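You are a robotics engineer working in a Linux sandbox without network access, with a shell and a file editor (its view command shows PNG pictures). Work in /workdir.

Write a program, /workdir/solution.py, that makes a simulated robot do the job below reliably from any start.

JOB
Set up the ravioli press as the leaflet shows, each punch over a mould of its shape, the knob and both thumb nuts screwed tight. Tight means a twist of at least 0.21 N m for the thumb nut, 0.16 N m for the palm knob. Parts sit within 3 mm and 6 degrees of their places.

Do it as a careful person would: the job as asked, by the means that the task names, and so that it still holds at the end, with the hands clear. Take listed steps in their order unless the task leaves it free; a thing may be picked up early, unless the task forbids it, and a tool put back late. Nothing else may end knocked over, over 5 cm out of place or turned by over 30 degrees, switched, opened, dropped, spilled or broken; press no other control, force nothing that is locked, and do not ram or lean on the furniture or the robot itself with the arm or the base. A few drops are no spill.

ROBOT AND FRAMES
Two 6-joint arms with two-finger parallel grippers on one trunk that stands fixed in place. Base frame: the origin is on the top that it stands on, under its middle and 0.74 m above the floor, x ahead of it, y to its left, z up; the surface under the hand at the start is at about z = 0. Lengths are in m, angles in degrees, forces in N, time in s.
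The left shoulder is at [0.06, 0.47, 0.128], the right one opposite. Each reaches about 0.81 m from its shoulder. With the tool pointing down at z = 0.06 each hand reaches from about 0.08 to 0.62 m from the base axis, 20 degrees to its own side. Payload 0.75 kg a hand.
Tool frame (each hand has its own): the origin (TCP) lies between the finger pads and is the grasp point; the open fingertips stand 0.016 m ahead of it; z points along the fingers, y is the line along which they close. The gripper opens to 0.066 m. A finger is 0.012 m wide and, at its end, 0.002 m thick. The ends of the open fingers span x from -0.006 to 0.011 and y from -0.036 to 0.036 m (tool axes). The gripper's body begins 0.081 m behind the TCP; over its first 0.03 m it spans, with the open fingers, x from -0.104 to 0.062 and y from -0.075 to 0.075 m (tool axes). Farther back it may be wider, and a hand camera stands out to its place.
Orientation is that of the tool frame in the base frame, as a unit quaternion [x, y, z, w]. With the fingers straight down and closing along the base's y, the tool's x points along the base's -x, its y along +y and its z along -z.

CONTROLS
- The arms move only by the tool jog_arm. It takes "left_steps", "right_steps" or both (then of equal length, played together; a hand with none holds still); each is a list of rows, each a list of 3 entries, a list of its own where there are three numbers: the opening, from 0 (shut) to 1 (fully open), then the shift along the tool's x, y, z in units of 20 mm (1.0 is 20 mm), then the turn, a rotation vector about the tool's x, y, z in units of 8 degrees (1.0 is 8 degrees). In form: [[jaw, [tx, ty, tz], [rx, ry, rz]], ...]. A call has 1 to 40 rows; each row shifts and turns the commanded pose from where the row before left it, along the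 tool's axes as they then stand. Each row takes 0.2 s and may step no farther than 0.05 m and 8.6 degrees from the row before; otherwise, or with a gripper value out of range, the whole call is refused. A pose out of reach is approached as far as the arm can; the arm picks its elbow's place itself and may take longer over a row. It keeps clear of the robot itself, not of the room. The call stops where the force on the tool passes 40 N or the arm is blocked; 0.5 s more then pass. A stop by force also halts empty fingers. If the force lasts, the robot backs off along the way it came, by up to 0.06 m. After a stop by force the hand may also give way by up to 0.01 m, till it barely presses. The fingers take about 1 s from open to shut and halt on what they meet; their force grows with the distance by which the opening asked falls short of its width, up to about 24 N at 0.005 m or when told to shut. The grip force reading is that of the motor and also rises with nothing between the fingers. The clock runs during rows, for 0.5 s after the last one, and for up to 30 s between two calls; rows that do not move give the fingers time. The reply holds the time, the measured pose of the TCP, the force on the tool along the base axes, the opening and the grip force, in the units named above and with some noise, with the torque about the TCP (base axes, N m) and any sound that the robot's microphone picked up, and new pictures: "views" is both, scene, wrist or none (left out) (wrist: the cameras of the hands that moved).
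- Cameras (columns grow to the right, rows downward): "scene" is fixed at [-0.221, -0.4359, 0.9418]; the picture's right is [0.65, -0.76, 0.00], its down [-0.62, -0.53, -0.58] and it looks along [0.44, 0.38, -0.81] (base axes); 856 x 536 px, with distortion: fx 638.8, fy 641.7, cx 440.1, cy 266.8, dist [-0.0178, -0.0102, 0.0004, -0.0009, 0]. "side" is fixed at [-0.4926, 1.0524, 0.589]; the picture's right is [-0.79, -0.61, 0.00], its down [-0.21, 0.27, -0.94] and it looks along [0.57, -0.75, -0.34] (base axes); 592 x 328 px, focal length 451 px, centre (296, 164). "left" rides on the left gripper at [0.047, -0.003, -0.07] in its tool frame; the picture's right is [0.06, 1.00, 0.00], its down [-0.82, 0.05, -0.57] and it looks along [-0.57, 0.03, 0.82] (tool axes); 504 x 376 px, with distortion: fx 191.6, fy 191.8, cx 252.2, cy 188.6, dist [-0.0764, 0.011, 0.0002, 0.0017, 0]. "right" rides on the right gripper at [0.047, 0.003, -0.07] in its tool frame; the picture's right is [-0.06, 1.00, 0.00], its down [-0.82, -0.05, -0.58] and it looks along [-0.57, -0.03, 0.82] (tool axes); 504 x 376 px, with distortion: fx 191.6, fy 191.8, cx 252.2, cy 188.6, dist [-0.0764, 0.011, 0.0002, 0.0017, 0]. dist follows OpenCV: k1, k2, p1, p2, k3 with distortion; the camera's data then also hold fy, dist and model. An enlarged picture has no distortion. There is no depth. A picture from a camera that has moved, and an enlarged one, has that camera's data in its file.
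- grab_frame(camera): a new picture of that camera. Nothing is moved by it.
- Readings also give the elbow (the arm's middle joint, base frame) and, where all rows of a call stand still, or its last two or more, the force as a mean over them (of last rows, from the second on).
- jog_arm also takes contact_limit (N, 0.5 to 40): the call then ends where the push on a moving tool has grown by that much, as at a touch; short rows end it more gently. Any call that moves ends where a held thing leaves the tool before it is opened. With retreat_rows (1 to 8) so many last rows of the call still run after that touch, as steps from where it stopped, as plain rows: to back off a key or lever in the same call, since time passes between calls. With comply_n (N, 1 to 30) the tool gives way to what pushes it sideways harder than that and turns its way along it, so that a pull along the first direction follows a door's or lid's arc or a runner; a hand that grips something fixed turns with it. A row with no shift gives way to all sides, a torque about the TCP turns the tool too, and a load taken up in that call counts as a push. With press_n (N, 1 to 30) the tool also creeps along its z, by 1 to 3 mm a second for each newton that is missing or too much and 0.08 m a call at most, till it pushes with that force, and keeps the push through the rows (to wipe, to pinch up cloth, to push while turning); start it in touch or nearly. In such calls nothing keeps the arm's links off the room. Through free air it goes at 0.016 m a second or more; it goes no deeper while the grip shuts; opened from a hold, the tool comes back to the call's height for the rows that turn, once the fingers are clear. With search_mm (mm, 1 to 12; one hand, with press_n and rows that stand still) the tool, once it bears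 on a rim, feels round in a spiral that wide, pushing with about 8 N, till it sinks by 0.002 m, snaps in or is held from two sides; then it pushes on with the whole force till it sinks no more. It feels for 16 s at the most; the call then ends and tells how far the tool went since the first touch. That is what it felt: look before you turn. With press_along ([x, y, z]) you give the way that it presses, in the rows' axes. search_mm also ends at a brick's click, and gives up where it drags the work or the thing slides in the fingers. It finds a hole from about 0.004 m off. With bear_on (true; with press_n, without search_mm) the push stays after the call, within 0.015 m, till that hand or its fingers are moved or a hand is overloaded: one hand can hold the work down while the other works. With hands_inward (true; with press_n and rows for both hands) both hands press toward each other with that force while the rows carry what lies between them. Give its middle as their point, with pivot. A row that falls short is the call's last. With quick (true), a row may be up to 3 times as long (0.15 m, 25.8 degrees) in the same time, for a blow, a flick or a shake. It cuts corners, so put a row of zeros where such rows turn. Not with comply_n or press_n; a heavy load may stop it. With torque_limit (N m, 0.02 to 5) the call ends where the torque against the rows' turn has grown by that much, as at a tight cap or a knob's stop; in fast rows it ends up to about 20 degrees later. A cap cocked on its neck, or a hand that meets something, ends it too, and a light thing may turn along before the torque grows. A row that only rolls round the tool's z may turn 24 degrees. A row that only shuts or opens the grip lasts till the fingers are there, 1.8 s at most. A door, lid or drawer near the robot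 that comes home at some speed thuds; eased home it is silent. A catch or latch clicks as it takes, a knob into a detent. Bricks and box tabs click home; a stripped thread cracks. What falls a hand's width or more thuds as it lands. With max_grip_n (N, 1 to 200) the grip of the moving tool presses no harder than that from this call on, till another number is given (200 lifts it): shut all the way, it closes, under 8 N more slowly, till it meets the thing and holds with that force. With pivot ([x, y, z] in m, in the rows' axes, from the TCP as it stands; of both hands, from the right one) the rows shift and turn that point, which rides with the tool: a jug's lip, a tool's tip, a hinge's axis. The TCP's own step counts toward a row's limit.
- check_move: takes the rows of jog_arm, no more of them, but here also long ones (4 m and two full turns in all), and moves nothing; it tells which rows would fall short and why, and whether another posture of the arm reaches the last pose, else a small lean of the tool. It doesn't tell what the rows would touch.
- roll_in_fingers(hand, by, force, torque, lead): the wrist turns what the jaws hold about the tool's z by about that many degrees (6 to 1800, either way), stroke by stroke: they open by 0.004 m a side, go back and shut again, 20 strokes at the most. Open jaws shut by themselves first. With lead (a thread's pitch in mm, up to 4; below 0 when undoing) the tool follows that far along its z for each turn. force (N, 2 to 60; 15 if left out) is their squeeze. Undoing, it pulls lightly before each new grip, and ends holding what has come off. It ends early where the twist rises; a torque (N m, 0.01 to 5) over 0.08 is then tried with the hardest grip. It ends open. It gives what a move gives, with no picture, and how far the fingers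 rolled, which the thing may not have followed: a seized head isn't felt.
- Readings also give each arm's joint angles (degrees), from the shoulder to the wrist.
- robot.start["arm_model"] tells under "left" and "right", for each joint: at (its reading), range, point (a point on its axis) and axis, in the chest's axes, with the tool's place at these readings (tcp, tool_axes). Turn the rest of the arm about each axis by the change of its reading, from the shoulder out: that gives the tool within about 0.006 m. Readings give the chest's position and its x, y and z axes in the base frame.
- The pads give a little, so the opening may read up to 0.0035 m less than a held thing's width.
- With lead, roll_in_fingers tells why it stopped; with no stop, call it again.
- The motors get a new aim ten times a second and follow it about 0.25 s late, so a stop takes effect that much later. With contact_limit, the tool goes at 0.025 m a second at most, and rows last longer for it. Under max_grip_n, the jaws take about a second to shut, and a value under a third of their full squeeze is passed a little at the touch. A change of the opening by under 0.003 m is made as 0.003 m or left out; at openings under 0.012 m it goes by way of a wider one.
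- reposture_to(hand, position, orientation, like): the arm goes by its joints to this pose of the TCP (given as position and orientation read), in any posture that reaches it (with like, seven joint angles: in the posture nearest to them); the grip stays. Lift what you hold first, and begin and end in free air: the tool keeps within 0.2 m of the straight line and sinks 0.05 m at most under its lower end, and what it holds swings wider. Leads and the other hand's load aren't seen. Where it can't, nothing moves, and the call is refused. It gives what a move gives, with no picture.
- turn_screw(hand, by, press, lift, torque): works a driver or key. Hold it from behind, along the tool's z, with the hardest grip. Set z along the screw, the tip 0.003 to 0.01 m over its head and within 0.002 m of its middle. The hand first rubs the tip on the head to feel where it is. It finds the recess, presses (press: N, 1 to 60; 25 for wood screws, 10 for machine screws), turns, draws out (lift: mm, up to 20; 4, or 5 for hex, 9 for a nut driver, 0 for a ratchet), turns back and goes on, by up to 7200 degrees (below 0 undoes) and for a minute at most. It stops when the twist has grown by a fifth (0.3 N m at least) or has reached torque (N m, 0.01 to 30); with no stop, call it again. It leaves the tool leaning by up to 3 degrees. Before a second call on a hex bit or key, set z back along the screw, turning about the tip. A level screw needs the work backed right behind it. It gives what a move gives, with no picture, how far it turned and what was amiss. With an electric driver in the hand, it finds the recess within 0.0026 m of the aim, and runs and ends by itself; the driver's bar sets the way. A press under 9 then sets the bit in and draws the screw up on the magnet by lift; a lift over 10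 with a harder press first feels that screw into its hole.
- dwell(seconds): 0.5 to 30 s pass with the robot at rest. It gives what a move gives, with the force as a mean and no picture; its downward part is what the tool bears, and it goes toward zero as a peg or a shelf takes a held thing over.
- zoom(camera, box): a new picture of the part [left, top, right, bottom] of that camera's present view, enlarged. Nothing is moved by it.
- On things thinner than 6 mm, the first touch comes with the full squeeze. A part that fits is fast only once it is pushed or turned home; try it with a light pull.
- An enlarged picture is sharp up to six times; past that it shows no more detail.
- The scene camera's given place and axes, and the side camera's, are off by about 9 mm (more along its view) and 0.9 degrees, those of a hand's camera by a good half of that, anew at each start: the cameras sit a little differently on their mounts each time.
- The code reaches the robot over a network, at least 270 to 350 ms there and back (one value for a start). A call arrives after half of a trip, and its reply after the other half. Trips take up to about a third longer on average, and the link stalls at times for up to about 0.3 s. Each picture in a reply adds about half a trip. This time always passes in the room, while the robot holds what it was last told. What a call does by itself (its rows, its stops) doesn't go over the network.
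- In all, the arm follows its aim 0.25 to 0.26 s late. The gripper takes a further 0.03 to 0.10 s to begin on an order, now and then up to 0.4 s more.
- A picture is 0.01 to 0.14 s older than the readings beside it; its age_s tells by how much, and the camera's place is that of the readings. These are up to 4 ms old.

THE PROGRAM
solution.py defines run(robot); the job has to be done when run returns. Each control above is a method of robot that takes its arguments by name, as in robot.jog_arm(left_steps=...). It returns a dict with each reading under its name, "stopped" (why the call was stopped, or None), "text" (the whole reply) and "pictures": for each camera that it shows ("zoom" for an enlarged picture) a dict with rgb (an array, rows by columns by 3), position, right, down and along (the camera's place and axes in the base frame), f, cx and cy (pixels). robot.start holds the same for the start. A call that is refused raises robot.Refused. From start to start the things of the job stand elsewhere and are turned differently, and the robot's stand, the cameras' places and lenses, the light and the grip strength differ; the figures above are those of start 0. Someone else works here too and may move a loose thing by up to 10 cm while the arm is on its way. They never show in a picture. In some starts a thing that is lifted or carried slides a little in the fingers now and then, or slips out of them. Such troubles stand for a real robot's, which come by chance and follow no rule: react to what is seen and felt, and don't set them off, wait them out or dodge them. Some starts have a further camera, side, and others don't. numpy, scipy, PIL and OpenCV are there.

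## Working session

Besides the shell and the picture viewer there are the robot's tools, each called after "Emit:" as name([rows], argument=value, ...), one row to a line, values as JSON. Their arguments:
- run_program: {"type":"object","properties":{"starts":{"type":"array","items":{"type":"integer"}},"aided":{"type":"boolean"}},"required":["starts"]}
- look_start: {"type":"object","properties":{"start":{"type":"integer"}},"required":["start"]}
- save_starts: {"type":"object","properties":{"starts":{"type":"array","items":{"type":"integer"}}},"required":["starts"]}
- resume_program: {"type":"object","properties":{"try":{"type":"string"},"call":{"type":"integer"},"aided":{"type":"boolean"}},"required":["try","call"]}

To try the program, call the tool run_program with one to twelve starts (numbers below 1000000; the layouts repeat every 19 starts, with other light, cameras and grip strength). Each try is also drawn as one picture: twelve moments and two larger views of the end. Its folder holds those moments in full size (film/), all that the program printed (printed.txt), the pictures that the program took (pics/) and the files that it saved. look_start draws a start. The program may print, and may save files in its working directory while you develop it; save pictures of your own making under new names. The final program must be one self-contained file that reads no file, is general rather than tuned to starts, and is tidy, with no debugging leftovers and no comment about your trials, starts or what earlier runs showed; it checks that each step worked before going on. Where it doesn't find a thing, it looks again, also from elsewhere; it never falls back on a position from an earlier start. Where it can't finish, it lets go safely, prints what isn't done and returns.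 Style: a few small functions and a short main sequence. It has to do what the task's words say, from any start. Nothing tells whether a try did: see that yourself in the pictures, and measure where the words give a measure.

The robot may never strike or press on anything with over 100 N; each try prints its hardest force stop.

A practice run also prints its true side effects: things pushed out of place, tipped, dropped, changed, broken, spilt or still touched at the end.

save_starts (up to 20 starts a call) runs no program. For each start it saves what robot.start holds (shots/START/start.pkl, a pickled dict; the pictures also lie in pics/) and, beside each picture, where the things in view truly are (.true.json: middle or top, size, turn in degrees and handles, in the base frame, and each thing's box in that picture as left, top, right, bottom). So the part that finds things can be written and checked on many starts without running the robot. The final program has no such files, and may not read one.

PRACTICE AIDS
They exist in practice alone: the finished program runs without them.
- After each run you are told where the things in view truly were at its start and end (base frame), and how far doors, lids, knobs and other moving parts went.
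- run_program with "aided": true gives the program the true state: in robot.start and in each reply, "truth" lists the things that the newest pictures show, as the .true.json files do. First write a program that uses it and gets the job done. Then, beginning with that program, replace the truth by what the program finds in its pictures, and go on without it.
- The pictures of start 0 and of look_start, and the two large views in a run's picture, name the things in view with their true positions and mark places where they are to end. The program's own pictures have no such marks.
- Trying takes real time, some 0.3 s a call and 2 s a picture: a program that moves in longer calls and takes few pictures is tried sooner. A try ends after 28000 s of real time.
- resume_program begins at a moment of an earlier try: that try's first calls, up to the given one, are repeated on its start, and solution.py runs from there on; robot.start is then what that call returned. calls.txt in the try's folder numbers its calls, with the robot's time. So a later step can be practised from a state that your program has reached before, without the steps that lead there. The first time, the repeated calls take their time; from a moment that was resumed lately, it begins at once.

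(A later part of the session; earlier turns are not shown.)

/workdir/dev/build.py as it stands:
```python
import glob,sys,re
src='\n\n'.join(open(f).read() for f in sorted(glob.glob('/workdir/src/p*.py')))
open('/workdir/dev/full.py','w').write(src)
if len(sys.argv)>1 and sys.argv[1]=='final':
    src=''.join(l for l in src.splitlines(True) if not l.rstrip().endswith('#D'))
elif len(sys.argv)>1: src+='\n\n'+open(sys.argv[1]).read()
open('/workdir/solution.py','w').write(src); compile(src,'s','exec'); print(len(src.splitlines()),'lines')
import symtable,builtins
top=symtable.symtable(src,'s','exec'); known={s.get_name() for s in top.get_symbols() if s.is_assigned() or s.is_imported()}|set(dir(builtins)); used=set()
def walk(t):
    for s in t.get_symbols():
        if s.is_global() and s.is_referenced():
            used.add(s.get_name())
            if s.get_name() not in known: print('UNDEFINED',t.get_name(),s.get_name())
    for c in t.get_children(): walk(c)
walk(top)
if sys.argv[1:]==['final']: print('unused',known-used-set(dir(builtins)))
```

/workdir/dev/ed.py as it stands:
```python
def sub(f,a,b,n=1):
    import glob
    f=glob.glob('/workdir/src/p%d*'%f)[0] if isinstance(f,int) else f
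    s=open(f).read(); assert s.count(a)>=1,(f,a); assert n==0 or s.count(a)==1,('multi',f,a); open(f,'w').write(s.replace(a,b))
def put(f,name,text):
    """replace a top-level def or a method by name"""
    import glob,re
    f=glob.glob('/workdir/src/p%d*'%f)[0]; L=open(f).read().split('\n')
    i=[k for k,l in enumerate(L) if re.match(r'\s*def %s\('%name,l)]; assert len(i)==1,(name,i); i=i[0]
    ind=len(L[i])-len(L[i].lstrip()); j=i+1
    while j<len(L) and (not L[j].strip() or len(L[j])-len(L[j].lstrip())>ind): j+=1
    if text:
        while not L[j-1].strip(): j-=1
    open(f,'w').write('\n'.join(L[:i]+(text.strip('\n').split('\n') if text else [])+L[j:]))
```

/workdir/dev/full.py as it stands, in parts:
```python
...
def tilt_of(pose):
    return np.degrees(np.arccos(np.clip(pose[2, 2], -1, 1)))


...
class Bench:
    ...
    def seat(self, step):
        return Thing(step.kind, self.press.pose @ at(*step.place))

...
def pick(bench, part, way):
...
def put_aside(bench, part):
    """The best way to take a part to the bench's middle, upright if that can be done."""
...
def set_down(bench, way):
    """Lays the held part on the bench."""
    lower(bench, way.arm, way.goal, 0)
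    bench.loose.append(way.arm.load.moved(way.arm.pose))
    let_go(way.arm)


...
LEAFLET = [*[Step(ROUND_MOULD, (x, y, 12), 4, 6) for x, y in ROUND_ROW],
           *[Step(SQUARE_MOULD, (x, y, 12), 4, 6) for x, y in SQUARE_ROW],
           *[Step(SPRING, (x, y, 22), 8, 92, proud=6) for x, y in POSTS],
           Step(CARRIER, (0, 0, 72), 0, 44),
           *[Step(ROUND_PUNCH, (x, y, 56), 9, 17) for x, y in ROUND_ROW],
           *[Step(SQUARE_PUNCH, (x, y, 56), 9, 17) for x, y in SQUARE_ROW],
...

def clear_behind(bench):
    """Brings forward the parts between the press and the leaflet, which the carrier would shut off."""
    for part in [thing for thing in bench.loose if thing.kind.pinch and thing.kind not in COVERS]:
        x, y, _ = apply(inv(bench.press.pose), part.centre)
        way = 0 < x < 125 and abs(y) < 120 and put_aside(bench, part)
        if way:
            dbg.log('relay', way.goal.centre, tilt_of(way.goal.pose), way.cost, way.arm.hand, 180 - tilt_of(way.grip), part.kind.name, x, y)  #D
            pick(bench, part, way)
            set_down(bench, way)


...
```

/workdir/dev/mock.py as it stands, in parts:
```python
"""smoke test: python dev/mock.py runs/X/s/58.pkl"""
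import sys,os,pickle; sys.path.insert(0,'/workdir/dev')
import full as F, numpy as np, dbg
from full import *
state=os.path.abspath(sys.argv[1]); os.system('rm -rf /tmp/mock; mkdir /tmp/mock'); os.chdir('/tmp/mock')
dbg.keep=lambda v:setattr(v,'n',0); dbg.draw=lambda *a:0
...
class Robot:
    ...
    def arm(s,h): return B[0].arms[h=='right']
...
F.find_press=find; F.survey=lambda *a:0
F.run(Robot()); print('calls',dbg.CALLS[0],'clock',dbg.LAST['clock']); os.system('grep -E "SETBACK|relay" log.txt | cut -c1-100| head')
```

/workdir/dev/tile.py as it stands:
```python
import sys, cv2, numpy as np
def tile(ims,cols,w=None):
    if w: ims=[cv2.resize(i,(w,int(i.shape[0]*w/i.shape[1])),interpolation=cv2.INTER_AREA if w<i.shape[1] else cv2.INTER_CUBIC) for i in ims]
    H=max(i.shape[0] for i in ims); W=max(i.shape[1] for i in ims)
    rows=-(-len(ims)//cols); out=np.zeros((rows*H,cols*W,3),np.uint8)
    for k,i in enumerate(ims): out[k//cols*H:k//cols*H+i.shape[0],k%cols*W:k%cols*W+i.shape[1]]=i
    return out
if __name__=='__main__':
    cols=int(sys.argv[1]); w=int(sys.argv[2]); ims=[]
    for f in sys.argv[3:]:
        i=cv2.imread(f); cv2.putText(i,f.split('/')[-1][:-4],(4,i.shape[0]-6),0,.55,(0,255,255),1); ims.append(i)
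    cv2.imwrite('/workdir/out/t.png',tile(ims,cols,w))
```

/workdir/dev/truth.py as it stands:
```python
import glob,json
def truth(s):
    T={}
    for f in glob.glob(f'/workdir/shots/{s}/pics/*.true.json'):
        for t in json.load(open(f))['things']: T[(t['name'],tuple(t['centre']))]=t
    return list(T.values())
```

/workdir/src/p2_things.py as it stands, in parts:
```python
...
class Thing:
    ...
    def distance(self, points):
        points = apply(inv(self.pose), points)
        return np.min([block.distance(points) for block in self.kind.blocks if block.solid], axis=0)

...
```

```bash
cd /workdir && cat > /tmp/e2.py <<'E'
import sys; sys.path.insert(0,'/workdir/dev')
from ed import *
put(7,'clear_behind','''
def clear_surroundings(bench):
    """Brings forward the parts that would be hard to get at once the press has grown."""
    for part in [thing for thing in bench.loose if thing.kind.pinch and bench.press.distance(thing.centre) < 70]:
        later, last = copy(bench), max(n for n, step in enumerate(LEAFLET) if step.kind is part.kind)
        later.built = {step: bench.seat(step) for step in LEAFLET[:last]}
        then, now = put_aside(later, part), put_aside(bench, part)
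        dbg.log('ahead', part.kind.name, part.centre, then and then.cost, now and now.cost)  #D
        if now and (not then or then.cost > now.cost + 5):
            dbg.log('relay', now.goal.centre, tilt_of(now.goal.pose), now.cost, now.arm.hand, 180 - tilt_of(now.grip), part.kind.name)  #D
            pick(bench, part, now)
            set_down(bench, now)
''')
sub(7,'clear_behind(bench)','clear_surroundings(bench)')
E
python /tmp/e2.py; python dev/build.py; sed -i "s#/tmp/mock'); os.chdir('/tmp/mock')#/tmp/mock'.replace('mock','mock'+state.split('/')[-3])); os.chdir('/tmp/mock'+state.split('/')[-3])#; s#SETBACK|relay#SETBACK|relay|ahead#; s#| head'#| head -20'#" dev/mock.py; grep -n "tmp/mock" dev/mock.py
cat > dev/states.txt <<'E'
runs/023_start114/s/62.pkl
runs/023_start115/s/70.pkl
runs/020_start97/s/59.pkl
runs/023_start117/s/63.pkl
runs/023_start118/s/63.pkl
runs/020_start100/s/58.pkl
runs/020_start101/s/59.pkl
runs/021_start102/s/63.pkl
runs/023_start122/s/63.pkl
runs/021_start104/s/59.pkl
runs/020_start105/s/59.pkl
runs/023_start125/s/63.pkl
runs/023_start130/s/66.pkl
runs/023_start131/s/63.pkl
E
time (cat dev/states.txt | OMP_NUM_THREADS=1 xargs -P2 -I{} sh -c 'python dev/mock.py {} > /tmp/m_$(echo {} | cut -d/ -f2).txt 2>&1'); tail -n 30 /tmp/m_0*.txt | grep -v '^$' | cut -c1-110
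```

```text
1270 lines
5:state=os.path.abspath(sys.argv[1]); os.system('rm -rf /tmp/mock; mkdir /tmp/mock'.replace('mock','mock'+state.split('/')[-3])); os.chdir('/tmp/mock'+state.split('/')[-3])
==> /tmp/m_020_start100.txt <==
[180 6s] relay [230.  30.  10.] 0.00 0.26 right 0.00
[287 10s] ahead square punch [470.38  24.9   19.08] None 2.78
[287 10s] relay [230.   0.  19.] 0.00 2.78 left 12.00 square punch
[313 11s] ahead square punch [468.95 -34.64  19.12] 5.05 1.06
[430 17s] relay [150. -50.  19.] 0.00 0.01 right 0.00
[475 19s] relay [150. -50.  19.] 0.00 5.05 right 8.00
[486 19s] SETBACK square punch the fingers did not close on it squarely
[503 20s] SETBACK square punch it was not found
[518 21s] SETBACK square punch it was not found
[554 23s] SETBACK top plate it was not found
[580 25s] SETBACK thumb nut it was not found
[599 25s] SETBACK thumb nut it was not found
[648 26s] SETBACK knob it was not found
square punch: the fingers did not close on it squarely
square punch: it was not found
square punch: it was not found
top plate: it was not found
thumb nut: it was not found
thumb nut: it was not found
knob: it was not found
The press is set up.
calls 684 clock 942.1999999999975
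==> /tmp/m_020_start101.txt <==
[115 3s] relay [180. -10.  10.] 0.00 0.06 right 0.00
[299 9s] ahead round punch [442.2  -54.34  18.94] 0.27 0.27
[441 16s] relay [230.   0.  19.] 0.00 9.74 right 0.00
[514 19s] relay [230.   0.  19.] 0.00 4.70 right 20.00
The press is set up.
calls 764 clock 1057.5999999999956
==> /tmp/m_020_start105.txt <==
[117 4s] relay [190.  70.  10.] 0.00 4.35 right 16.00
[219 8s] relay [190.  70.  10.] 0.00 0.07 right 0.00
[292 11s] SETBACK spring no hand can get at it
[356 14s] SETBACK carrier it was not found
[387 16s] SETBACK round punch it was not found
[390 16s] SETBACK round punch it was not found
[396 17s] SETBACK round punch it was not found
[405 17s] SETBACK square punch it was not found
[417 18s] SETBACK square punch it was not found
[432 19s] SETBACK square punch it was not found
[468 21s] SETBACK top plate it was not found
[493 23s] SETBACK thumb nut it was not found
[523 23s] SETBACK thumb nut it was not found
[550 24s] SETBACK knob it was not found
spring: no hand can get at it
carrier: it was not found
round punch: it was not found
round punch: it was not found
round punch: it was not found
square punch: it was not found
square punch: it was not found
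square punch: it was not found
top plate: it was not found
thumb nut: it was not found
thumb nut: it was not found
knob: it was not found
The press is set up.
calls 606 clock 851.1999999999989
==> /tmp/m_020_start97.txt <==
[287 8s] ahead square punch [ 425.8  -174.63   19.17] 0.30 0.28
[287 10s] ahead knob [471.2  -46.02  18.57] 4.99 0.85
[287 13s] ahead thumb nut [ 491.47 -135.59    7.77] 10.44 9.83
[611 30s] relay [230.   0.   8.] 0.00 10.45 right 0.00
[717 35s] relay [230.     0.    18.75] 0.00 4.99 right 4.00
The press is set up.
calls 790 clock 1208.099999999996
==> /tmp/m_021_start102.txt <==
[194 6s] SETBACK square mould it was not found
[222 7s] SETBACK spring it was not found
[255 8s] SETBACK spring it was not found
[331 11s] SETBACK carrier it was not found
[371 13s] SETBACK round punch it was not found
[376 13s] SETBACK round punch it was not found
[382 14s] SETBACK round punch it was not found
[395 14s] SETBACK square punch it was not found
[409 15s] SETBACK square punch it was not found
[430 16s] SETBACK square punch it was not found
[480 18s] SETBACK top plate it was not found
[511 20s] SETBACK thumb nut it was not found
[580 21s] SETBACK thumb nut it was not found
[607 21s] SETBACK knob it was not found
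square mould: it was not found
spring: it was not found
spring: it was not found
carrier: it was not found
round punch: it was not found
round punch: it was not found
round punch: it was not found
square punch: it was not found
square punch: it was not found
square punch: it was not found
top plate: it was not found
thumb nut: it was not found
thumb nut: it was not found
knob: it was not found
The press is set up.
calls 645 clock 1061.699999999999
==> /tmp/m_021_start104.txt <==
[281 8s] ahead square punch [ 482.5  -159.24   19.33] 0.10 0.10
[281 9s] ahead square punch [246.76 -20.1   18.78] 0.02 0.02
[281 9s] ahead knob [239.34 140.93  18.27] 0.02 0.02
The press is set up.
calls 711 clock 1003.6999999999963
==> /tmp/m_023_start114.txt <==
[279 8s] ahead round punch [ 475.23 -180.55   18.96] 0.56 0.56
[279 9s] ahead square punch [491.72 -71.56  19.08] 1.44 0.80
[279 12s] ahead round punch [ 426.26 -181.12   20.08] None None
[279 15s] ahead thumb nut [487.41  60.31   7.95] 19.60 10.39
[279 15s] relay [230.   0.   8.] 0.00 10.39 left 8.00 thumb nut
[297 18s] ahead thumb nut [ 264.33 -157.69    7.85] 9.68 9.68
[431 24s] relay [170. -70.  19.] 0.00 23.79 right 50.00
The press is set up.
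calls 786 clock 1221.8999999999965
==> /tmp/m_023_start115.txt <==
[99 2s] relay [150.  70.  10.] 0.00 0.22 right 0.00
[225 8s] relay [190.  10.  10.] 0.00 0.11 right 0.00
[326 11s] ahead square punch [293.29  53.39  19.16] 2.39 0.08
[326 11s] ahead round punch [280.87 -27.43  18.95] 0.05 0.02
[326 15s] ahead thumb nut [469.97 249.48   7.78] 10.67 9.89
[443 20s] relay [220. -10.  19.] 0.00 16.37 right 40.00
The press is set up.
calls 784 clock 1167.3999999999971
==> /tmp/m_023_start117.txt <==
[279 9s] ahead square punch [ 414.94 -152.33   19.22] 0.36 0.19
[279 12s] ahead thumb nut [442.04 -50.27   7.76] 11.03 9.98
[596 30s] relay [190.   0.   8.] 0.00 11.03 right 0.00
The press is set up.
calls 711 clock 1087.7999999999956
==> /tmp/m_023_start118.txt <==
[119 4s] relay [150.  70.  10.] 0.00 0.87 right 8.00
[308 10s] ahead square punch [497.46  44.93  19.05] 3.63 2.92
[308 11s] ahead round punch [438.07 -60.27  20.1 ] 25.80 23.46
[308 15s] ahead thumb nut [261.24 141.87   7.77] 10.00 9.84
[308 16s] ahead knob [473.35 145.3   18.39] 1.59 0.09
[420 22s] relay [230.   0.  19.] 0.00 25.80 right 60.00
[527 25s] relay [230.   0.  19.] 0.00 8.78 right 0.00
[669 35s] relay [230.   0.   8.] 0.00 10.35 right 0.00
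The press is set up.
calls 851 clock 1326.4999999999955
==> /tmp/m_023_start122.txt <==
[282 9s] ahead square punch [479.95 -52.52  18.94] 2.11 0.75
[282 10s] ahead knob [477.28  36.49  18.61] 18.36 1.51
[282 10s] relay [250.   -20.    18.75] 0.00 1.51 left 12.00 knob
[475 19s] relay [150. -30.  19.] 0.00 2.11 right 8.00
[487 19s] SETBACK square punch the fingers did not close on it squarely
[513 20s] SETBACK square punch it was not found
[567 22s] SETBACK top plate it was not found
[597 24s] SETBACK thumb nut it was not found
[621 24s] SETBACK thumb nut it was not found
[651 25s] SETBACK knob it was not found
square punch: the fingers did not close on it squarely
square punch: it was not found
top plate: it was not found
thumb nut: it was not found
thumb nut: it was not found
knob: it was not found
The press is set up.
calls 707 clock 1111.6999999999975
==> /tmp/m_023_start125.txt <==
[190 6s] relay [190. -70.  10.] 0.00 0.04 right 0.00
[293 9s] ahead round punch [437.8  -83.95  19.23] 0.02 0.02
[293 10s] ahead square punch [371.67 -80.9   18.99] 0.73 0.52
[329 13s] ahead thumb nut [221.25 260.54   7.84] 9.69 9.69
[442 19s] relay [190. -70.  19.] 0.00 0.40 right 4.00
The press is set up.
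calls 794 clock 1101.5999999999963
==> /tmp/m_023_start130.txt <==
[287 10s] ahead square punch [468.62 -33.47  19.23] None 2.03
[287 10s] relay [210. -20.  19.] 0.00 2.03 right 12.00 square punch
[308 10s] ahead round punch [467.92 -90.24  19.05] 0.19 0.09
[308 11s] ahead square punch [ 445.45 -167.77   19.03] 0.38 0.38
[308 12s] ahead knob [295.24  33.25  18.61] 0.96 0.23
[308 15s] ahead thumb nut [ 336.   -166.31    7.86] 10.33 9.81
[661 32s] relay [210. -20.   8.] 0.00 10.32 right 4.00
The press is set up.
calls 787 clock 1144.0999999999967
==> /tmp/m_023_start131.txt <==
[282 9s] ahead square punch [ 416.73 -167.01   18.95] 0.27 0.26
[282 9s] ahead knob [ 326.61 -157.76   18.33] 0.01 0.01
[609 24s] relay [230.   0.   8.] 0.00 9.85 right 0.00
The press is set up.
calls 720 clock 1062.9999999999957
real	3m47.054s
user	7m18.702s
sys	0m5.878s
```

```bash
cd /workdir && python - <<'E'
import sys; sys.path.insert(0,'/workdir/dev')
from truth import truth
print([t['centre'] for t in truth(10) if 'spring' in t['name']])
E
python dev/build.py
```

```text
[[0.412, -0.046, 0.025], [0.273, -0.039, 0.025]]
1270 lines
```

Emit:
run_program(starts=[143,145,146,147,148,151,149,144])

```text
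start 143: the program ran to its end; ended at 2345 s after 1257 calls; force stops 1, the hardest at 40 N; side effects: none; picture: runs/024_start143/film.png
truly, at the start (base frame, m): round mould middle [0.589, -0.166, 0.01], turned 102.0 degrees; round punch middle [0.339, -0.166, 0.019], turned 96.0 degrees; round mould middle [0.251, -0.163, 0.01], turned 14.0 degrees; round punch middle [0.471, -0.055, 0.019], turned -9.0 degrees; round mould middle [0.268, -0.241, 0.01], turned 114.0 degrees; round punch middle [0.148, -0.19, 0.019], turned 46.0 degrees; square mould middle [0.142, -0.116, 0.01], turned -173.0 degrees; square punch middle [0.566, -0.294, 0.019], turned -115.0 degrees; square mould middle [0.259, 0.124, 0.01], turned 132.0 degrees; square punch middle [0.193, -0.006, 0.019], turned -175.0 degrees; square mould middle [0.052, -0.246, 0.01], turned 25.0 degrees; square punch middle [0.472, -0.373, 0.019], turned 116.0 degrees; punch carrier middle [0.263, 0.501, 0.011], turned -97.0 degrees; top plate middle [0.455, 0.436, 0.019], turned -94.0 degrees; coil spring middle [0.412, -0.046, 0.025], turned 161.0 degrees; coil spring middle [0.273, -0.039, 0.025], turned 175.0 degrees
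truly, at the end (base frame, m): round mould middle [0.411, 0.1, 0.022], turned -126.0 degrees; round punch middle [0.412, 0.038, 0.075], turned 80.0 degrees; round mould middle [0.411, 0.038, 0.022], turned -167.0 degrees; round punch middle [0.412, 0.1, 0.075], turned -9.0 degrees; round mould middle [0.411, 0.162, 0.022], turned -141.0 degrees; round punch middle [0.411, 0.162, 0.075], turned 105.0 degrees; square mould middle [0.349, 0.162, 0.022], turned -180.0 degrees; square punch middle [0.35, 0.038, 0.075], turned 0.0 degrees; square mould middle [0.349, 0.038, 0.022], turned 90.0 degrees; square punch middle [0.349, 0.162, 0.075], turned -90.0 degrees; square punch middle [0.349, 0.1, 0.075], turned 180.0 degrees; punch carrier middle [0.38, 0.1, 0.083], turned -90.0 degrees; top plate middle [0.379, 0.1, 0.113], turned -90.0 degrees; coil spring middle [0.38, -0.013, 0.047], turned 134.0 degrees; coil spring middle [0.38, 0.214, 0.047], turned -156.0 degrees; thumb nut middle [0.38, -0.013, 0.107], turned 40.0 degrees
round mould: it was not where it had been
square mould: stopped in row 27 (left hand): the arm was blocked (forearm on the robot's body); the commanded pose is now the measured one
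square mould: stopped in row 3 (left hand): the arm was blocked (forearm on the robot's body); the commanded pose is now the measured one
square mould: stopped in row 5 (left hand): the arm was blocked (forearm on the robot's body); the commanded pose is now the measured one
square mould: stopped in row 6 (left hand): the force on the tool passed its limit at 40 N (the readings are from after the stop) (forearm on the robot's body); the commanded pose is now the measured one
square mould: stopped in row 5 (left hand): the arm was blocked (forearm on the robot's body); the commanded pose is now the measured one
square mould: stopped in row 3 (left hand): the arm was blocked (forearm on the robot's body); the commanded pose is now the measured one
square mould: stopped in row 3 (left hand): the arm was blocked (forearm on the robot's body); the commanded pose is now the measured one
The press is set up.

start 145: the program ran to its end; ended at 2930 s after 1549 calls; force stops 0; side effects: none; picture: runs/024_start145/film.png
truly, at the start (base frame, m): round mould middle [0.238, -0.005, 0.01], turned 130.0 degrees; round punch middle [0.416, -0.153, 0.019], turned -131.0 degrees; round mould middle [0.158, -0.04, 0.01], turned -175.0 degrees; round punch middle [0.489, -0.014, 0.019], turned 179.0 degrees; round mould middle [0.132, -0.252, 0.01], turned 102.0 degrees; round punch middle [0.606, -0.289, 0.019], turned 127.0 degrees; square mould middle [0.206, -0.168, 0.01], turned 176.0 degrees; square punch middle [0.317, -0.162, 0.019], turned -46.0 degrees; square mould middle [0.279, -0.296, 0.01], turned 93.0 degrees; square punch middle [0.184, -0.405, 0.019], turned -88.0 degrees; square mould middle [0.559, -0.364, 0.01], turned -78.0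 degrees; square punch middle [0.282, -0.371, 0.019], turned -24.0 degrees; punch carrier middle [0.163, 0.295, 0.011], turned 1.0 degrees; top plate middle [0.532, 0.318, 0.019], turned -171.0 degrees; coil spring middle [0.193, 0.186, 0.025], turned 158.0 degrees; coil spring middle [0.286, 0.16, 0.025], turned 123.0 degrees
truly, at the end (base frame, m): round mould middle [0.411, 0.0, 0.022], turned 114.0 degrees; round punch middle [0.411, -0.062, 0.075], turned -147.0 degrees; round mould middle [0.411, -0.062, 0.022], turned 126.0 degrees; round punch middle [0.411, -0.001, 0.075], turned -72.0 degrees; round mould middle [0.411, 0.062, 0.022], turned 85.0 degrees; round punch middle [0.411, 0.062, 0.075], turned 126.0 degrees; square mould middle [0.348, 0.062, 0.022], turned 180.0 degrees; square punch middle [0.349, -0.001, 0.075], turned -90.0 degrees; square mould middle [0.348, -0.062, 0.022], turned 180.0 degrees; square punch middle [0.349, -0.063, 0.075], turned -90.0 degrees; square mould middle [0.348, 0.0, 0.022], turned 0.0 degrees; square punch middle [0.349, 0.061, 0.075], turned 0.0 degrees; punch carrier middle [0.38, 0.0, 0.083], turned -90.0 degrees; top plate middle [0.38, 0.0, 0.113], turned 90.0 degrees; coil spring middle [0.38, 0.113, 0.047], turned 167.0 degrees; coil spring middle [0.38, -0.114, 0.047], turned 156.0 degrees
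round punch: it was not where it had been
top plate: a part under it is out of its seat
round punch: it was not found
round punch: the fingers did not close on it squarely
The press is set up.

start 146: the program ran to its end; ended at 2459 s after 1266 calls; force stops 0; side effects: none; picture: runs/024_start146/film.png
truly, at the start (base frame, m): round mould middle [0.273, -0.18, 0.01], turned -63.0 degrees; round punch middle [0.251, -0.281, 0.019], turned -75.0 degrees; round mould middle [0.167, -0.03, 0.01], turned -45.0 degrees; round punch middle [0.355, -0.379, 0.019], turned -139.0 degrees; round mould middle [0.598, -0.388, 0.01], turned -157.0 degrees; round punch middle [0.358, -0.254, 0.019], turned -28.0 degrees; square mould middle [0.185, -0.185, 0.01], turned 138.0 degrees; square punch middle [0.485, -0.157, 0.019], turned -177.0 degrees; square mould middle [0.076, -0.229, 0.01], turned 125.0 degrees; square punch middle [0.654, -0.269, 0.019], turned 4.0 degrees; square mould middle [0.182, -0.276, 0.01], turned -53.0 degrees; square punch middle [0.425, -0.185, 0.019], turned -98.0 degrees; punch carrier middle [0.248, 0.384, 0.011], turned 64.0 degrees; top plate middle [0.532, 0.403, 0.019], turned 174.0 degrees; coil spring middle [0.277, -0.103, 0.025], turned -133.0 degrees; coil spring middle [0.227, 0.138, 0.025], turned 109.0 degrees
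truly, at the end (base frame, m): round mould middle [0.411, -0.062, 0.022], turned -94.0 degrees; round punch middle [0.411, 0.062, 0.075], turned -106.0 degrees; round mould middle [0.411, 0.062, 0.022], turned 12.0 degrees; round punch middle [0.411, -0.062, 0.075], turned -123.0 degrees; round mould middle [0.411, 0.0, 0.022], turned -99.0 degrees; round punch middle [0.411, 0.0, 0.075], turned -30.0 degrees; square mould middle [0.349, -0.062, 0.022], turned -180.0 degrees; square punch middle [0.349, -0.062, 0.075], turned -180.0 degrees; square mould middle [0.349, 0.062, 0.022], turned 90.0 degrees; square mould middle [0.349, 0.0, 0.022], turned 0.0 degrees; square punch middle [0.349, 0.0, 0.075], turned -180.0 degrees; punch carrier middle [0.38, 0.0, 0.083], turned -90.0 degrees; top plate middle [0.38, 0.001, 0.113], turned 90.0 degrees; coil spring middle [0.38, 0.113, 0.047], turned -103.0 degrees; coil spring middle [0.379, -0.113, 0.047], turned 81.0 degrees; thumb nut middle [0.38, -0.113, 0.107], turned 89.0 degrees
round mould: it was not where it had been
round mould: stopped in row 7 (right hand): the held thing left the tool; the commanded pose is now the measured one
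The press is set up.

start 147: the program ran to its end; ended at 2503 s after 1420 calls; force stops 0; side effects: none; picture: runs/024_start147/film.png
truly, at the start (base frame, m): round mould middle [0.662, -0.28, 0.01], turned -18.0 degrees; round punch middle [0.131, -0.305, 0.019], turned 67.0 degrees; round mould middle [0.264, -0.175, 0.01], turned -14.0 degrees; round punch middle [0.371, -0.422, 0.019], turned 176.0 degrees; round mould middle [0.614, -0.408, 0.01], turned -77.0 degrees; round punch middle [0.387, -0.187, 0.019], turned -91.0 degrees; square mould middle [0.463, -0.173, 0.01], turned 122.0 degrees; square punch middle [0.249, -0.083, 0.019], turned -13.0 degrees; square mould middle [0.277, -0.34, 0.01], turned -139.0 degrees; square punch middle [0.203, -0.314, 0.019], turned -8.0 degrees; square mould middle [0.172, -0.046, 0.01], turned -142.0 degrees; square punch middle [0.307, -0.251, 0.019], turned -165.0 degrees; punch carrier middle [0.222, 0.285, 0.011], turned -28.0 degrees; top plate middle [0.44, 0.307, 0.019], turned -86.0 degrees; coil spring middle [0.3, -0.015, 0.025], turned 92.0 degrees; coil spring middle [0.149, -0.236, 0.025], turned -86.0 degrees
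truly, at the end (base frame, m): round mould middle [0.411, 0.062, 0.022], turned -6.0 degrees; round punch middle [0.411, 0.062, 0.075], turned 110.0 degrees; round mould middle [0.411, -0.062, 0.022], turned -43.0 degrees; round punch middle [0.412, -0.063, 0.075], turned -124.0 degrees; round mould middle [0.411, 0.0, 0.022], turned -33.0 degrees; round punch middle [0.411, -0.001, 0.075], turned -101.0 degrees; square mould middle [0.348, 0.0, 0.022], turned -180.0 degrees; square punch middle [0.35, -0.062, 0.075], turned -90.0 degrees; square mould middle [0.349, 0.062, 0.022], turned -89.0 degrees; square punch middle [0.35, -0.001, 0.075], turned -90.0 degrees; square mould middle [0.349, -0.062, 0.022], turned -90.0 degrees; square punch middle [0.349, 0.062, 0.075], turned -91.0 degrees; punch carrier middle [0.38, 0.0, 0.083], turned -90.0 degrees; top plate middle [0.381, 0.0, 0.113], turned -90.0 degrees; coil spring middle [0.38, -0.114, 0.047], turned 80.0 degrees; coil spring middle [0.38, 0.113, 0.047], turned -71.0 degrees
carrier: it was not where it had been
thumb nut: it did not come tight
The press is set up.

start 148: the program ran to its end; ended at 3198 s after 1790 calls; force stops 1, the hardest at 49 N; side effects: none; picture: runs/024_start148/film.png
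truly, at the start (base frame, m): round mould middle [0.282, -0.352, 0.01], turned 80.0 degrees; round punch middle [0.252, -0.139, 0.019], turned -62.0 degrees; round mould middle [0.251, -0.263, 0.01], turned -42.0 degrees; round punch middle [0.415, -0.366, 0.021], turned 169.0 degrees; round mould middle [0.651, -0.295, 0.01], turned 19.0 degrees; round punch middle [0.365, -0.273, 0.019], turned 93.0 degrees; square mould middle [0.162, -0.221, 0.01], turned 173.0 degrees; square punch middle [0.397, -0.186, 0.019], turned 14.0 degrees; square mould middle [0.1, -0.104, 0.01], turned 26.0 degrees; square punch middle [0.554, -0.482, 0.019], turned -131.0 degrees; square mould middle [0.073, -0.295, 0.01], turned -2.0 degrees; square punch middle [0.459, -0.173, 0.019], turned -64.0 degrees; punch carrier middle [0.212, 0.29, 0.011], turned -105.0 degrees; top plate middle [0.454, 0.356, 0.019], turned -90.0 degrees; coil spring middle [0.48, 0.07, 0.025], turned -172.0 degrees; coil spring middle [0.26, -0.043, 0.025], turned -13.0 degrees
truly, at the end (base frame, m): round mould middle [0.411, 0.063, 0.022], turned 93.0 degrees; round punch middle [0.472, 0.011, 0.016], turned -133.0 degrees; round mould middle [0.41, -0.062, 0.022], turned 3.0 degrees; round punch middle [0.414, 0.062, 0.091], turned 82.0 degrees; round mould middle [0.411, 0.001, 0.022], turned 49.0 degrees; round punch middle [0.413, -0.003, 0.091], turned -48.0 degrees; square mould middle [0.349, 0.0, 0.022], turned 180.0 degrees; square punch middle [0.42, -0.182, 0.015], turned 25.0 degrees; square mould middle [0.349, 0.062, 0.022], turned 0.0 degrees; square punch middle [0.349, 0.0, 0.075], turned 180.0 degrees; square mould middle [0.349, -0.062, 0.022], turned 0.0 degrees; square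 punch middle [0.349, -0.061, 0.075], turned -90.0 degrees; punch carrier middle [0.38, 0.001, 0.083], turned -90.0 degrees; top plate middle [0.454, 0.356, 0.019], turned -90.0 degrees; coil spring middle [0.38, 0.114, 0.047], turned 26.0 degrees; coil spring middle [0.38, -0.113, 0.047], turned -93.0 degrees
square mould: it was not where it had been
square punch: stopped in row 8 (right hand): the held thing left the tool; the commanded pose is now the measured one
square punch: no hand can get at it
square punch: stopped in row 2 (right hand): the force on the tool passed its limit at 49 N (the readings are from after the stop); the commanded pose is now the measured one
round punch: it was not where it had been
round punch: no hand can get at it
round punch: it was not where it had been
round punch: no hand can get at it
round punch: it was not where it had been
round punch: it was not where it had been
round punch: no hand can get at it
round punch: it was not where it had been
Stopped, as it was not where it had been. Not done: round punch, round punch, round punch, square punch, top plate, thumb nut, thumb nut, knob

start 151: the program ran to its end; ended at 2188 s after 1164 calls; force stops 1, the hardest at 64 N; side effects: none; picture: runs/024_start151/film.png
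truly, at the start (base frame, m): round mould middle [0.33, -0.234, 0.01], turned -130.0 degrees; round punch middle [0.071, -0.283, 0.019], turned 6.0 degrees; round mould middle [0.165, -0.335, 0.01], turned 123.0 degrees; round punch middle [0.557, -0.373, 0.019], turned 16.0 degrees; round mould middle [0.335, -0.407, 0.01], turned -73.0 degrees; round punch middle [0.294, -0.073, 0.019], turned 12.0 degrees; square mould middle [0.251, 0.088, 0.01], turned 21.0 degrees; square punch middle [0.322, -0.16, 0.019], turned -48.0 degrees; square mould middle [0.106, -0.185, 0.01], turned 135.0 degrees; square punch middle [0.499, -0.174, 0.019], turned 11.0 degrees; square mould middle [0.26, -0.354, 0.01], turned -110.0 degrees; square punch middle [0.607, -0.253, 0.019], turned -28.0 degrees; punch carrier middle [0.238, 0.363, 0.011], turned -119.0 degrees; top plate middle [0.56, 0.398, 0.019], turned -47.0 degrees; coil spring middle [0.232, 0.184, 0.025], turned 101.0 degrees; coil spring middle [0.183, 0.054, 0.025], turned 100.0 degrees
truly, at the end (base frame, m): round mould middle [0.411, 0.0, 0.022], turned -117.0 degrees; round punch middle [0.411, 0.0, 0.075], turned 11.0 degrees; round mould middle [0.411, -0.062, 0.022], turned 78.0 degrees; round punch middle [0.411, 0.062, 0.075], turned 53.0 degrees; round mould middle [0.411, 0.062, 0.022], turned -29.0 degrees; round punch middle [0.412, -0.063, 0.075], turned 10.0 degrees; square mould middle [0.348, 0.001, 0.022], turned 0.0 degrees; square punch middle [0.349, -0.063, 0.075], turned -89.0 degrees; square mould middle [0.349, 0.062, 0.022], turned -180.0 degrees; square punch middle [0.35, 0.062, 0.075], turned 89.0 degrees; square mould middle [0.349, -0.062, 0.022], turned -89.0 degrees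; square punch middle [0.349, 0.0, 0.075], turned -90.0 degrees; punch carrier middle [0.38, 0.0, 0.083], turned -90.0 degrees; top plate middle [0.38, 0.0, 0.113], turned -90.0 degrees; coil spring middle [0.38, 0.113, 0.047], turned 111.0 degrees; coil spring middle [0.38, -0.112, 0.047], turned 56.0 degrees
thumb nut: stopped in row 8 (left hand): the force on the tool passed its limit at 64 N (the readings are from after the stop); the commanded pose is now the measured one
The press is set up.

start 149: the program ran to its end; ended at 3945 s after 2127 calls; force stops 1, the hardest at 40 N; side effects: none; picture: runs/024_start149/film.png
truly, at the start (base frame, m): round mould middle [0.503, -0.475, 0.01], turned 111.0 degrees; round punch middle [0.576, -0.29, 0.019], turned -73.0 degrees; round mould middle [0.155, -0.268, 0.01], turned -14.0 degrees; round punch middle [0.465, -0.09, 0.019], turned 3.0 degrees; round mould middle [0.595, -0.372, 0.01], turned -103.0 degrees; round punch middle [0.081, -0.344, 0.019], turned -31.0 degrees; square mould middle [0.276, -0.251, 0.01], turned -164.0 degrees; square punch middle [0.466, -0.034, 0.019], turned -84.0 degrees; square mould middle [0.168, -0.126, 0.01], turned -93.0 degrees; square punch middle [0.414, -0.305, 0.021], turned -90.0 degrees; square mould middle [0.275, -0.333, 0.01], turned -7.0 degrees; square punch middle [0.442, -0.168, 0.019], turned -37.0 degrees; punch carrier middle [0.148, 0.293, 0.011], turned -174.0 degrees; top plate middle [0.451, 0.3, 0.019], turned -94.0 degrees; coil spring middle [0.271, 0.133, 0.025], turned 16.0 degrees; coil spring middle [0.207, -0.015, 0.025], turned 113.0 degrees
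truly, at the end (base frame, m): round mould middle [0.411, -0.062, 0.022], turned 121.0 degrees; round punch middle [0.411, 0.001, 0.075], turned 60.0 degrees; round mould middle [0.411, 0.062, 0.022], turned -41.0 degrees; round punch middle [0.41, -0.062, 0.075], turned -33.0 degrees; round punch middle [0.41, 0.062, 0.075], turned -76.0 degrees; square mould middle [0.348, 0.062, 0.022], turned -90.0 degrees; square punch middle [0.348, -0.062, 0.075], turned -90.0 degrees; square mould middle [0.35, 0.0, 0.022], turned -90.0 degrees; square punch middle [0.349, 0.0, 0.075], turned -90.0 degrees; square mould middle [0.349, -0.062, 0.022], turned 90.0 degrees; square punch middle [0.467, -0.185, 0.015], turned -8.0 degrees; punch carrier middle [0.379, 0.0, 0.083], turned -90.0 degrees; top plate middle [0.451, 0.3, 0.019], turned -94.0 degrees; coil spring middle [0.38, -0.113, 0.047], turned 31.0 degrees; coil spring middle [0.38, 0.113, 0.047], turned 86.0 degrees; thumb nut middle [0.332, -0.166, 0.008], turned -113.0 degrees
round mould: it was not where it had been
round mould: stopped in row 7 (right hand): the held thing left the tool; the commanded pose is now the measured one
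round mould: it has swung too far in the fingers
round punch: it does not sit in its place
round punch: it was not where it had been
round punch: stopped in row 3 (right hand): the force on the tool passed its limit at 40 N (the readings are from after the stop); the commanded pose is now the measured one
round punch: it has swung too far in the fingers
square punch: stopped in row 9 (right hand): the held thing left the tool; the commanded pose is now the measured one
square punch: no hand can get at it
square punch: no hand can get at it
square punch: no hand can get at it
square punch: no hand can get at it
square punch: no hand can get at it
square punch: no hand can get at it
square punch: no hand can get at it
square punch: no hand can get at it
Stopped, as no hand can get at it. Not done: square punch, top plate, thumb nut, thumb nut, knob

start 144: the program ran to its end; ended at 2808 s after 1645 calls; force stops 0; side effects: none; picture: runs/024_start144/film.png
truly, at the start (base frame, m): round mould middle [0.256, -0.093, 0.01], turned -78.0 degrees; round punch middle [0.437, -0.084, 0.019], turned 72.0 degrees; round mould middle [0.173, 0.081, 0.01], turned 152.0 degrees; round punch middle [0.602, -0.268, 0.019], turned 38.0 degrees; round mould middle [0.284, -0.186, 0.01], turned -7.0 degrees; round punch middle [0.485, -0.163, 0.019], turned -52.0 degrees; square mould middle [0.435, 0.036, 0.01], turned 30.0 degrees; square punch middle [0.124, -0.005, 0.019], turned -39.0 degrees; square mould middle [0.101, -0.294, 0.01], turned 8.0 degrees; square punch middle [0.371, -0.081, 0.019], turned 134.0 degrees; square mould middle [0.171, -0.142, 0.01], turned -129.0 degrees; square punch middle [0.42, -0.402, 0.019], turned 126.0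 degrees; punch carrier middle [0.258, 0.453, 0.011], turned -96.0 degrees; top plate middle [0.479, 0.503, 0.019], turned -171.0 degrees; coil spring middle [0.23, 0.099, 0.025], turned 4.0 degrees; coil spring middle [0.302, 0.279, 0.025], turned -75.0 degrees
truly, at the end (base frame, m): round mould middle [0.361, 0.1, 0.022], turned -64.0 degrees; round punch middle [0.36, 0.162, 0.075], turned -56.0 degrees; round mould middle [0.361, 0.162, 0.022], turned 173.0 degrees; round punch middle [0.36, 0.1, 0.075], turned -107.0 degrees; round mould middle [0.361, 0.038, 0.022], turned 36.0 degrees; round punch middle [0.358, 0.035, 0.091], turned 3.0 degrees; square mould middle [0.299, 0.038, 0.022], turned -90.0 degrees; square punch middle [0.299, 0.1, 0.075], turned 0.0 degrees; square mould middle [0.299, 0.162, 0.022], turned -90.0 degrees; square punch middle [0.41, -0.065, 0.015], turned 111.0 degrees; square mould middle [0.299, 0.099, 0.022], turned -90.0 degrees; square punch middle [0.299, 0.038, 0.075], turned 90.0 degrees; punch carrier middle [0.33, 0.1, 0.083], turned -90.0 degrees; top plate middle [0.479, 0.503, 0.019], turned -171.0 degrees; coil spring middle [0.329, 0.213, 0.047], turned -20.0 degrees; coil spring middle [0.33, -0.013, 0.047], turned 87.0 degrees
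square mould: stopped in row 6 (right hand): the held thing left the tool; the commanded pose is now the measured one
round punch: it was not where it had been
square punch: stopped in row 6 (right hand): the held thing left the tool; the commanded pose is now the measured one
round punch: it was not found
round punch: it was not found
round punch: it was not found
round punch: it was not found
round punch: it was not found
round punch: it was not found
round punch: it was not where it had been
Stopped, as it was not where it had been. Not done: round punch, square punch, top plate, thumb nut, thumb nut, knob
```

```bash
cd /workdir; python dev/sm.py runs/024_start148 | cut -c1-250 | sed -n '10,20p'; python dev/sm.py runs/024_start144 | cut -c1-250 | sed -n '10,19p'; python dev/sm.py runs/024_start145 | cut -c1-250 | sed -n '10,24p'
```

```text
#7@444 plan(0.69 l 8) m.63 S.72/.54 t0 xy.8 z.0
#8@477 S.94/.98 t0 xy.5 z-1.1 S.98/.95 t1 xy.9 z-1.3 S.90/.98 t0 xy.8 z-.5 S.95/.96 t1 xy.3 z-.7 S.94/.97 t1 xy.3 z-.9 S.92/.90 t0 xy.8 z-.4 S.74/.66 t0 xy1.0 z-.0 S.75/.61 t0 xy1.6 z.0 plan(3.30 l 16) m.90 l.75 S.98/.85 t0 xy.3 z.6
#9@550 plan(0.19 r 0) m.83 l.88 S1.00/.95 t0 xy.4 z-.9
#10@577 plan(2.31 r 12) m.84 l.61 S.98/.91 t0 xy1.1 z-.8
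#11@618 plan(13.83 r 24) m.93 l.54 S1.00/.77 t0 xy1.2 z-1.1
#12@650 plan(0.48 r 0) m.98 **665:square punch stopped in row 8 (right hand): the held thing l** S.17/-.00 t0 xy2.1 z6.4 S.26/.00 t0 xy2.5 z6.0 S.00/-.00 t0 xy.0 z.0 S1.00/.98 t1 xy.5 z-.8 S.98/.95 t0 xy.6 z-1.1 S.93/.95 t1 xy1.1 z-.1
#12@744 plan(0.51 r 0) m.99 l.85 S1.00/.98 t0 xy.3 z-.5
#13@780 plan(1.26 r 8) m.82 l.62 S.97/.98 t0 xy.8 z-.8
#14@807 plan(-) **807:square punch no hand can get at it** S.27/.00 t0 xy2.6 z6.6 S.35/-.01 t0 xy3.4 z-2.0 S.00/-.00 t0 xy.7 z-.1 S.98/.98 t0 xy1.1 z-.9 S1.00/.89 t0 xy.1 z-.8 S.95/.95 t0 xy.6 z.0 S.96/.98 t2 xy1.0 z-.1 S1.00/.97 t0 xy.5 z-.5
#14@893 plan(-) RELAY m.59 **910:square punch stopped in row 2 (right hand): the force on the** S.00/-.01 t0 xy.2 z-.0 S.13/-.00 t0 xy1.9 z9.0 S.26/.00 t0 xy2.3 z5.7 S.00/.00 t0 xy.1 z.1 S.12/.00 t4 xy1.0 z-2.7 S.00/.00 t0 xy.3 z-.2 S.05/.61 t0 xy.7 
#9@1056 plan(1.57 r 12) m.33 **1061:round punch it was not where it had been** S.02/.00 t0 xy.7 z.4 S.10/.00 t3 xy1.0 z.7 S.05/.00 t0 xy1.9 z2.3 S.98/.97 t1 xy1.2 z-.2 S1.00/.96 t0 xy.2 z-.6
#7@470 plan(0.00 l 0) m.61 S.65/.52 t0 xy.7 z-.0
#8@501 S.90/.97 t1 xy.2 z-.8 S.90/.97 t0 xy.2 z-1.1 S.94/.97 t0 xy.5 z-1.1 S.86/.96 t1 xy.6 z-.7 S.86/.95 t1 xy.7 z-.6 S.92/.93 t0 xy.3 z-.9 S.60/.48 t0 xy.8 z-.0 S.75/.63 t0 xy.9 z-3.0 plan(0.72 l 0) m.86 l.83 S.95/.77 t0 xy.4 z.7
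#9@620 plan(3.07 r 16) m.00 **625:round punch it was not where it had been** S.00/.00 t0 xy.2 z-.1 S.02/.00 t0 xy.2 z-.0 S.10/-.00 t3 xy1.0 z1.0
#9@692 plan(2.77 r 16) m.79 l.54 S1.00/.93 t0 xy.5 z-.1
#10@721 plan(9.58 r 28) m.58 l.56 S1.00/.71 t0 xy.8 z-.8
#11@759 plan(-) RELAY m.64 l.95 plan(0.01 l 0) m.90 l.83 S1.00/.94 t0 xy1.2 z-.7
#12@830 plan(2.53 r 12) m.63 l.56 S.78/.92 t0 xy1.2 z-.1
#13@861 plan(0.31 l 0) m.98 l.73 S.92/.98 t0 xy.7 z-.4
#14@886 plan(17.39 r 36) RELAY m.96 **905:square punch stopped in row 6 (right hand): the held thing l** S.27/.00 t1 xy1.1 z6.5 S.37/-.00 t0 xy4.0 z-2.3 S.12/-.00 t0 xy2.0 z8.8 S.08/.54 t0 xy1.0 z2.0 S.02/.53 t0 xy.5 z-.2 S.03/.53 t1 xy.3 z-1.1 S.97/
#9@1011 **1011:round punch it was not found** S.07/.53 t0 xy.1 z4.6 S.06/.53 t1 xy.3 z-.7 S.10/.54 t0 xy.7 z2.2 S.98/.96 t0 xy.2 z-.5 S.98/.97 t0 xy.5 z-.7 S.96/.97 t0 xy.8 z-.1 S.94/.97 t0 xy.3 z-.1
#8@346 S.95/.98 t0 xy.5 z-.9 S.96/.96 t0 xy1.0 z-1.1 S.88/.98 t0 xy.4 z-1.2 S.83/.98 t1 xy.3 z-.9 S.87/.98 t0 xy.4 z-.8 S.90/.91 t0 xy.5 z-.8 S.77/.56 t0 xy.4 z-3.0 S.71/.61 t0 xy.1 z-.0 plan(2.40 l 12) m.89 l.74 S.95/.83 t0 xy.7 z.6
#9@422 plan(0.94 r 8) m.85 l.60 S.98/.94 t0 xy1.2 z-1.1
#10@453 plan(2.01 r 12) m.09 **461:round punch it was not where it had been** S.00/-.00 t0 xy.2 z-.3 S.05/-.00 t0 xy1.0 z1.8 S.09/-.00 t0 xy1.7 z2.0 S1.00/.98 t0 xy1.0 z-.5
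#10@528 plan(6.70 r 20) m.71 l.67 S.98/.83 t0 xy1.0 z-.8
#11@564 plan(7.06 r 24) m.60 l.77 S.98/.71 t0 xy1.3 z-.5
#12@605 plan(1.42 r 8) m.98 l.82 S1.00/.99 t0 xy.9 z-.3
#13@641 plan(0.78 r 4) m.99 l.62 S.97/.98 t0 xy1.1 z-.3
#14@670 plan(6.48 r 20) m.71 l.68 S.91/.90 t0 xy.6 z-.5
#15@710 S1.00/.98 t0 xy.4 z-.4 S.11/.58 t0 xy1.6 z2.8 S.26/.58 t2 xy1.7 z-5.2 S.12/.53 t0 xy1.6 z.6 S.91/.97 t0 xy.7 z-.3 S.98/.97 t1 xy.5 z-.2 S.97/.97 t0 xy.7 z-.4 S.97/.98 t0 xy.7 z-.1 **740:top plate a part under it is out of its seat** S.51/.25 
#10@850 **850:round punch it was not found** S.10/.54 t0 xy1.6 z.8 S.17/.67 t2 xy2.1 z4.0 S.19/.56 t3 xy.6 z-.3 S.98/.98 t0 xy.5 z-.6 S.92/.97 t0 xy.9 z-.4 S.94/.97 t0 xy1.0 z-.2 S1.00/.97 t0 xy.9 z-.6 S.87/.98 t3 xy.9 z.7
#10@957 plan(2.54 l 12) m.33 **966:round punch the fingers did not close on it squarely** S.00/.00 t0 xy.2 z.2 S.10/-.00 t0 xy1.6 z1.3 S.00/-.00 t0 xy.2 z-.2 S.91/.98 t0 xy1.6 z-.1 S.98/.98 t0 xy.1 z-.6 S1.00/.96 t0 xy.1 z-.5 S1.00/.96 t0 xy.3 z-.1 S
#10@1064 plan(-) RELAY m.76 l.97 plan(1.92 r 12) m.75 l.56 S1.00/.89 t0 xy.6 z-.8
#15@1123 S.95/.98 t0 xy1.2 z-.6 S1.00/.94 t0 xy.3 z-.4 S.88/.98 t0 xy.6 z-.6 S.99/.97 t1 xy.2 z-.2 S.95/.97 t0 xy.3 z-.3 S.91/.98 t4 xy1.3 z.9 plan(1.82 l 12) m.77 l.72 S.85/.73 t0 xy.3 z1.1
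#16@1181 plan(5.00 r 0) m.82 l.91 S.79/.92 t0 xy.9 z7.1 S.85/.87 t0 xy.9 z-.0
#17@1301 plan(-) RELAY m.66 l.95 plan(5.17 l 0) m.80 l.80 S.73/.76 t0 xy.6 z6.7 S.70/.88 t0 xy.6 z-.4
```

```bash
cd /workdir && python dev/sm.py runs/024_start145 564 712 'settle|found|travel|measure|grip|plan' | cut -c1-110; ls runs/024_start145/d | sed -n '125,150p' | tr '\n' ' '
```

```text
564 SEAT 101 round punch 0.98 [0.0 0.0 0.2 0.2 -1.0 -0.8] 0.83
564 SAVED 564 952.60 11
591 load 103 0.77 [0.8 2.0 -0.2 -0.2 -0.2 -0.9] 36.50
592 drift 104 0.79 [0.0 0.0 -0.0 0.7 -0.0 0.6]
598 sink 10.37 0 [-0.5 -0.4 10.5] [0.0 -0.1 0.1] 2.80
599 sink 0.46 1.14 [0.8 -0.4 2.1 ] [0.6 -0.0 -0.2] 0.90
600 sink -1 0.53 [1.0 -0.4 -1.1] [0.6 -0.5 -0.2] -0.40
605 SEAT 105 round punch 0.98 [0.0 0.2 0.1 1.1 -0.6 -0.5] 0.71
605 SAVED 605 1012.30 12
627 load 107 0.82 [0.9 -6.3 0.0 3.1 0.2 -0.1] 34.80
628 drift 108 0.74 [0.0 0.0 -0.1 0.1 -0.2 0.4]
635 sink 10.13 0 [0.4 -0.9 9.5] [-0.0 -0.1 -0.0] 3.50
636 sink -0.46 0 [1.0 -0.2 -1.5 ] [0.2 -0.3 0.0] 3.70
641 SEAT 109 square punch 1.00 [0.0 0.0 -0.3 0.1 -0.9 -0.3] 0.99
641 SAVED 641 1072.20 13
658 load 111 0.62 [-0.3 -3.1 -0.0 2.2 -0.9 -1.1] 34.80
659 drift 112 0.78 [0.0 0.0 -0.1 0.1 -0.4 0.6]
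664 sink 11.00 0 [-0.2 -0.4 10.9] [-0.8 0.8 -0.1] 4.50
665 sink 0.95 0 [0.8 -0.7 -0.3] [-0.3 -0.0 -0.4 ] 3.00
670 SEAT 113 square punch 0.97 [0.0 -0.1 0.3 0.6 -0.9 -0.3] 0.98
670 SAVED 670 1116.20 14
692 load 115 0.68 [1.0 4.4 -0.0 -2.9 -0.4 1.0] 34.80
693 drift 116 0.37 [-0.0 0.0 -0.0 0.9 -0.1 -0.5 ]
704 sink 9.25 2.60 [1.5 0.9 12.3] [1.0 -0.5 -0.2] 5.10
705 sink 2.35 0 [-0.4 -1.7 -0.4] [-0.5 0.2 -0.1] -1.50
710 SEAT 117 square punch 0.91 [-0.1 0.0 0.2 0.2 -0.5 -0.5] 0.90
710 SAVED 710 1179.50 15
125_seat.jpg 126_seat.jpg 127_seat.jpg 128_seat.jpg 129_seat.jpg 130_seat.jpg 131_seat.jpg 132_seat.jpg 133_seat.jpg 134_survey.jpg 135_survey.jpg 136_survey.jpg 137_survey.jpg 138_survey.jpg 139_survey.jpg 140_survey.jpg 141_survey.jpg 142_survey.jpg 143_survey.jpg 144_survey.jpg 145_survey.jpg 146_survey.jpg 147_survey.jpg 148_survey.jpg 149_survey.jpg 150_search.jpg 
```

```bash
cd /workdir && d=runs/024_start145/d; python dev/tile.py 4 400 $d/105_* $d/108_* $d/109_* $d/112_* $d/113_* $d/116_* $d/117_* $d/118_* $d/119_* $d/120_* $d/121_* $d/122_*
```

```text
(no output)
```

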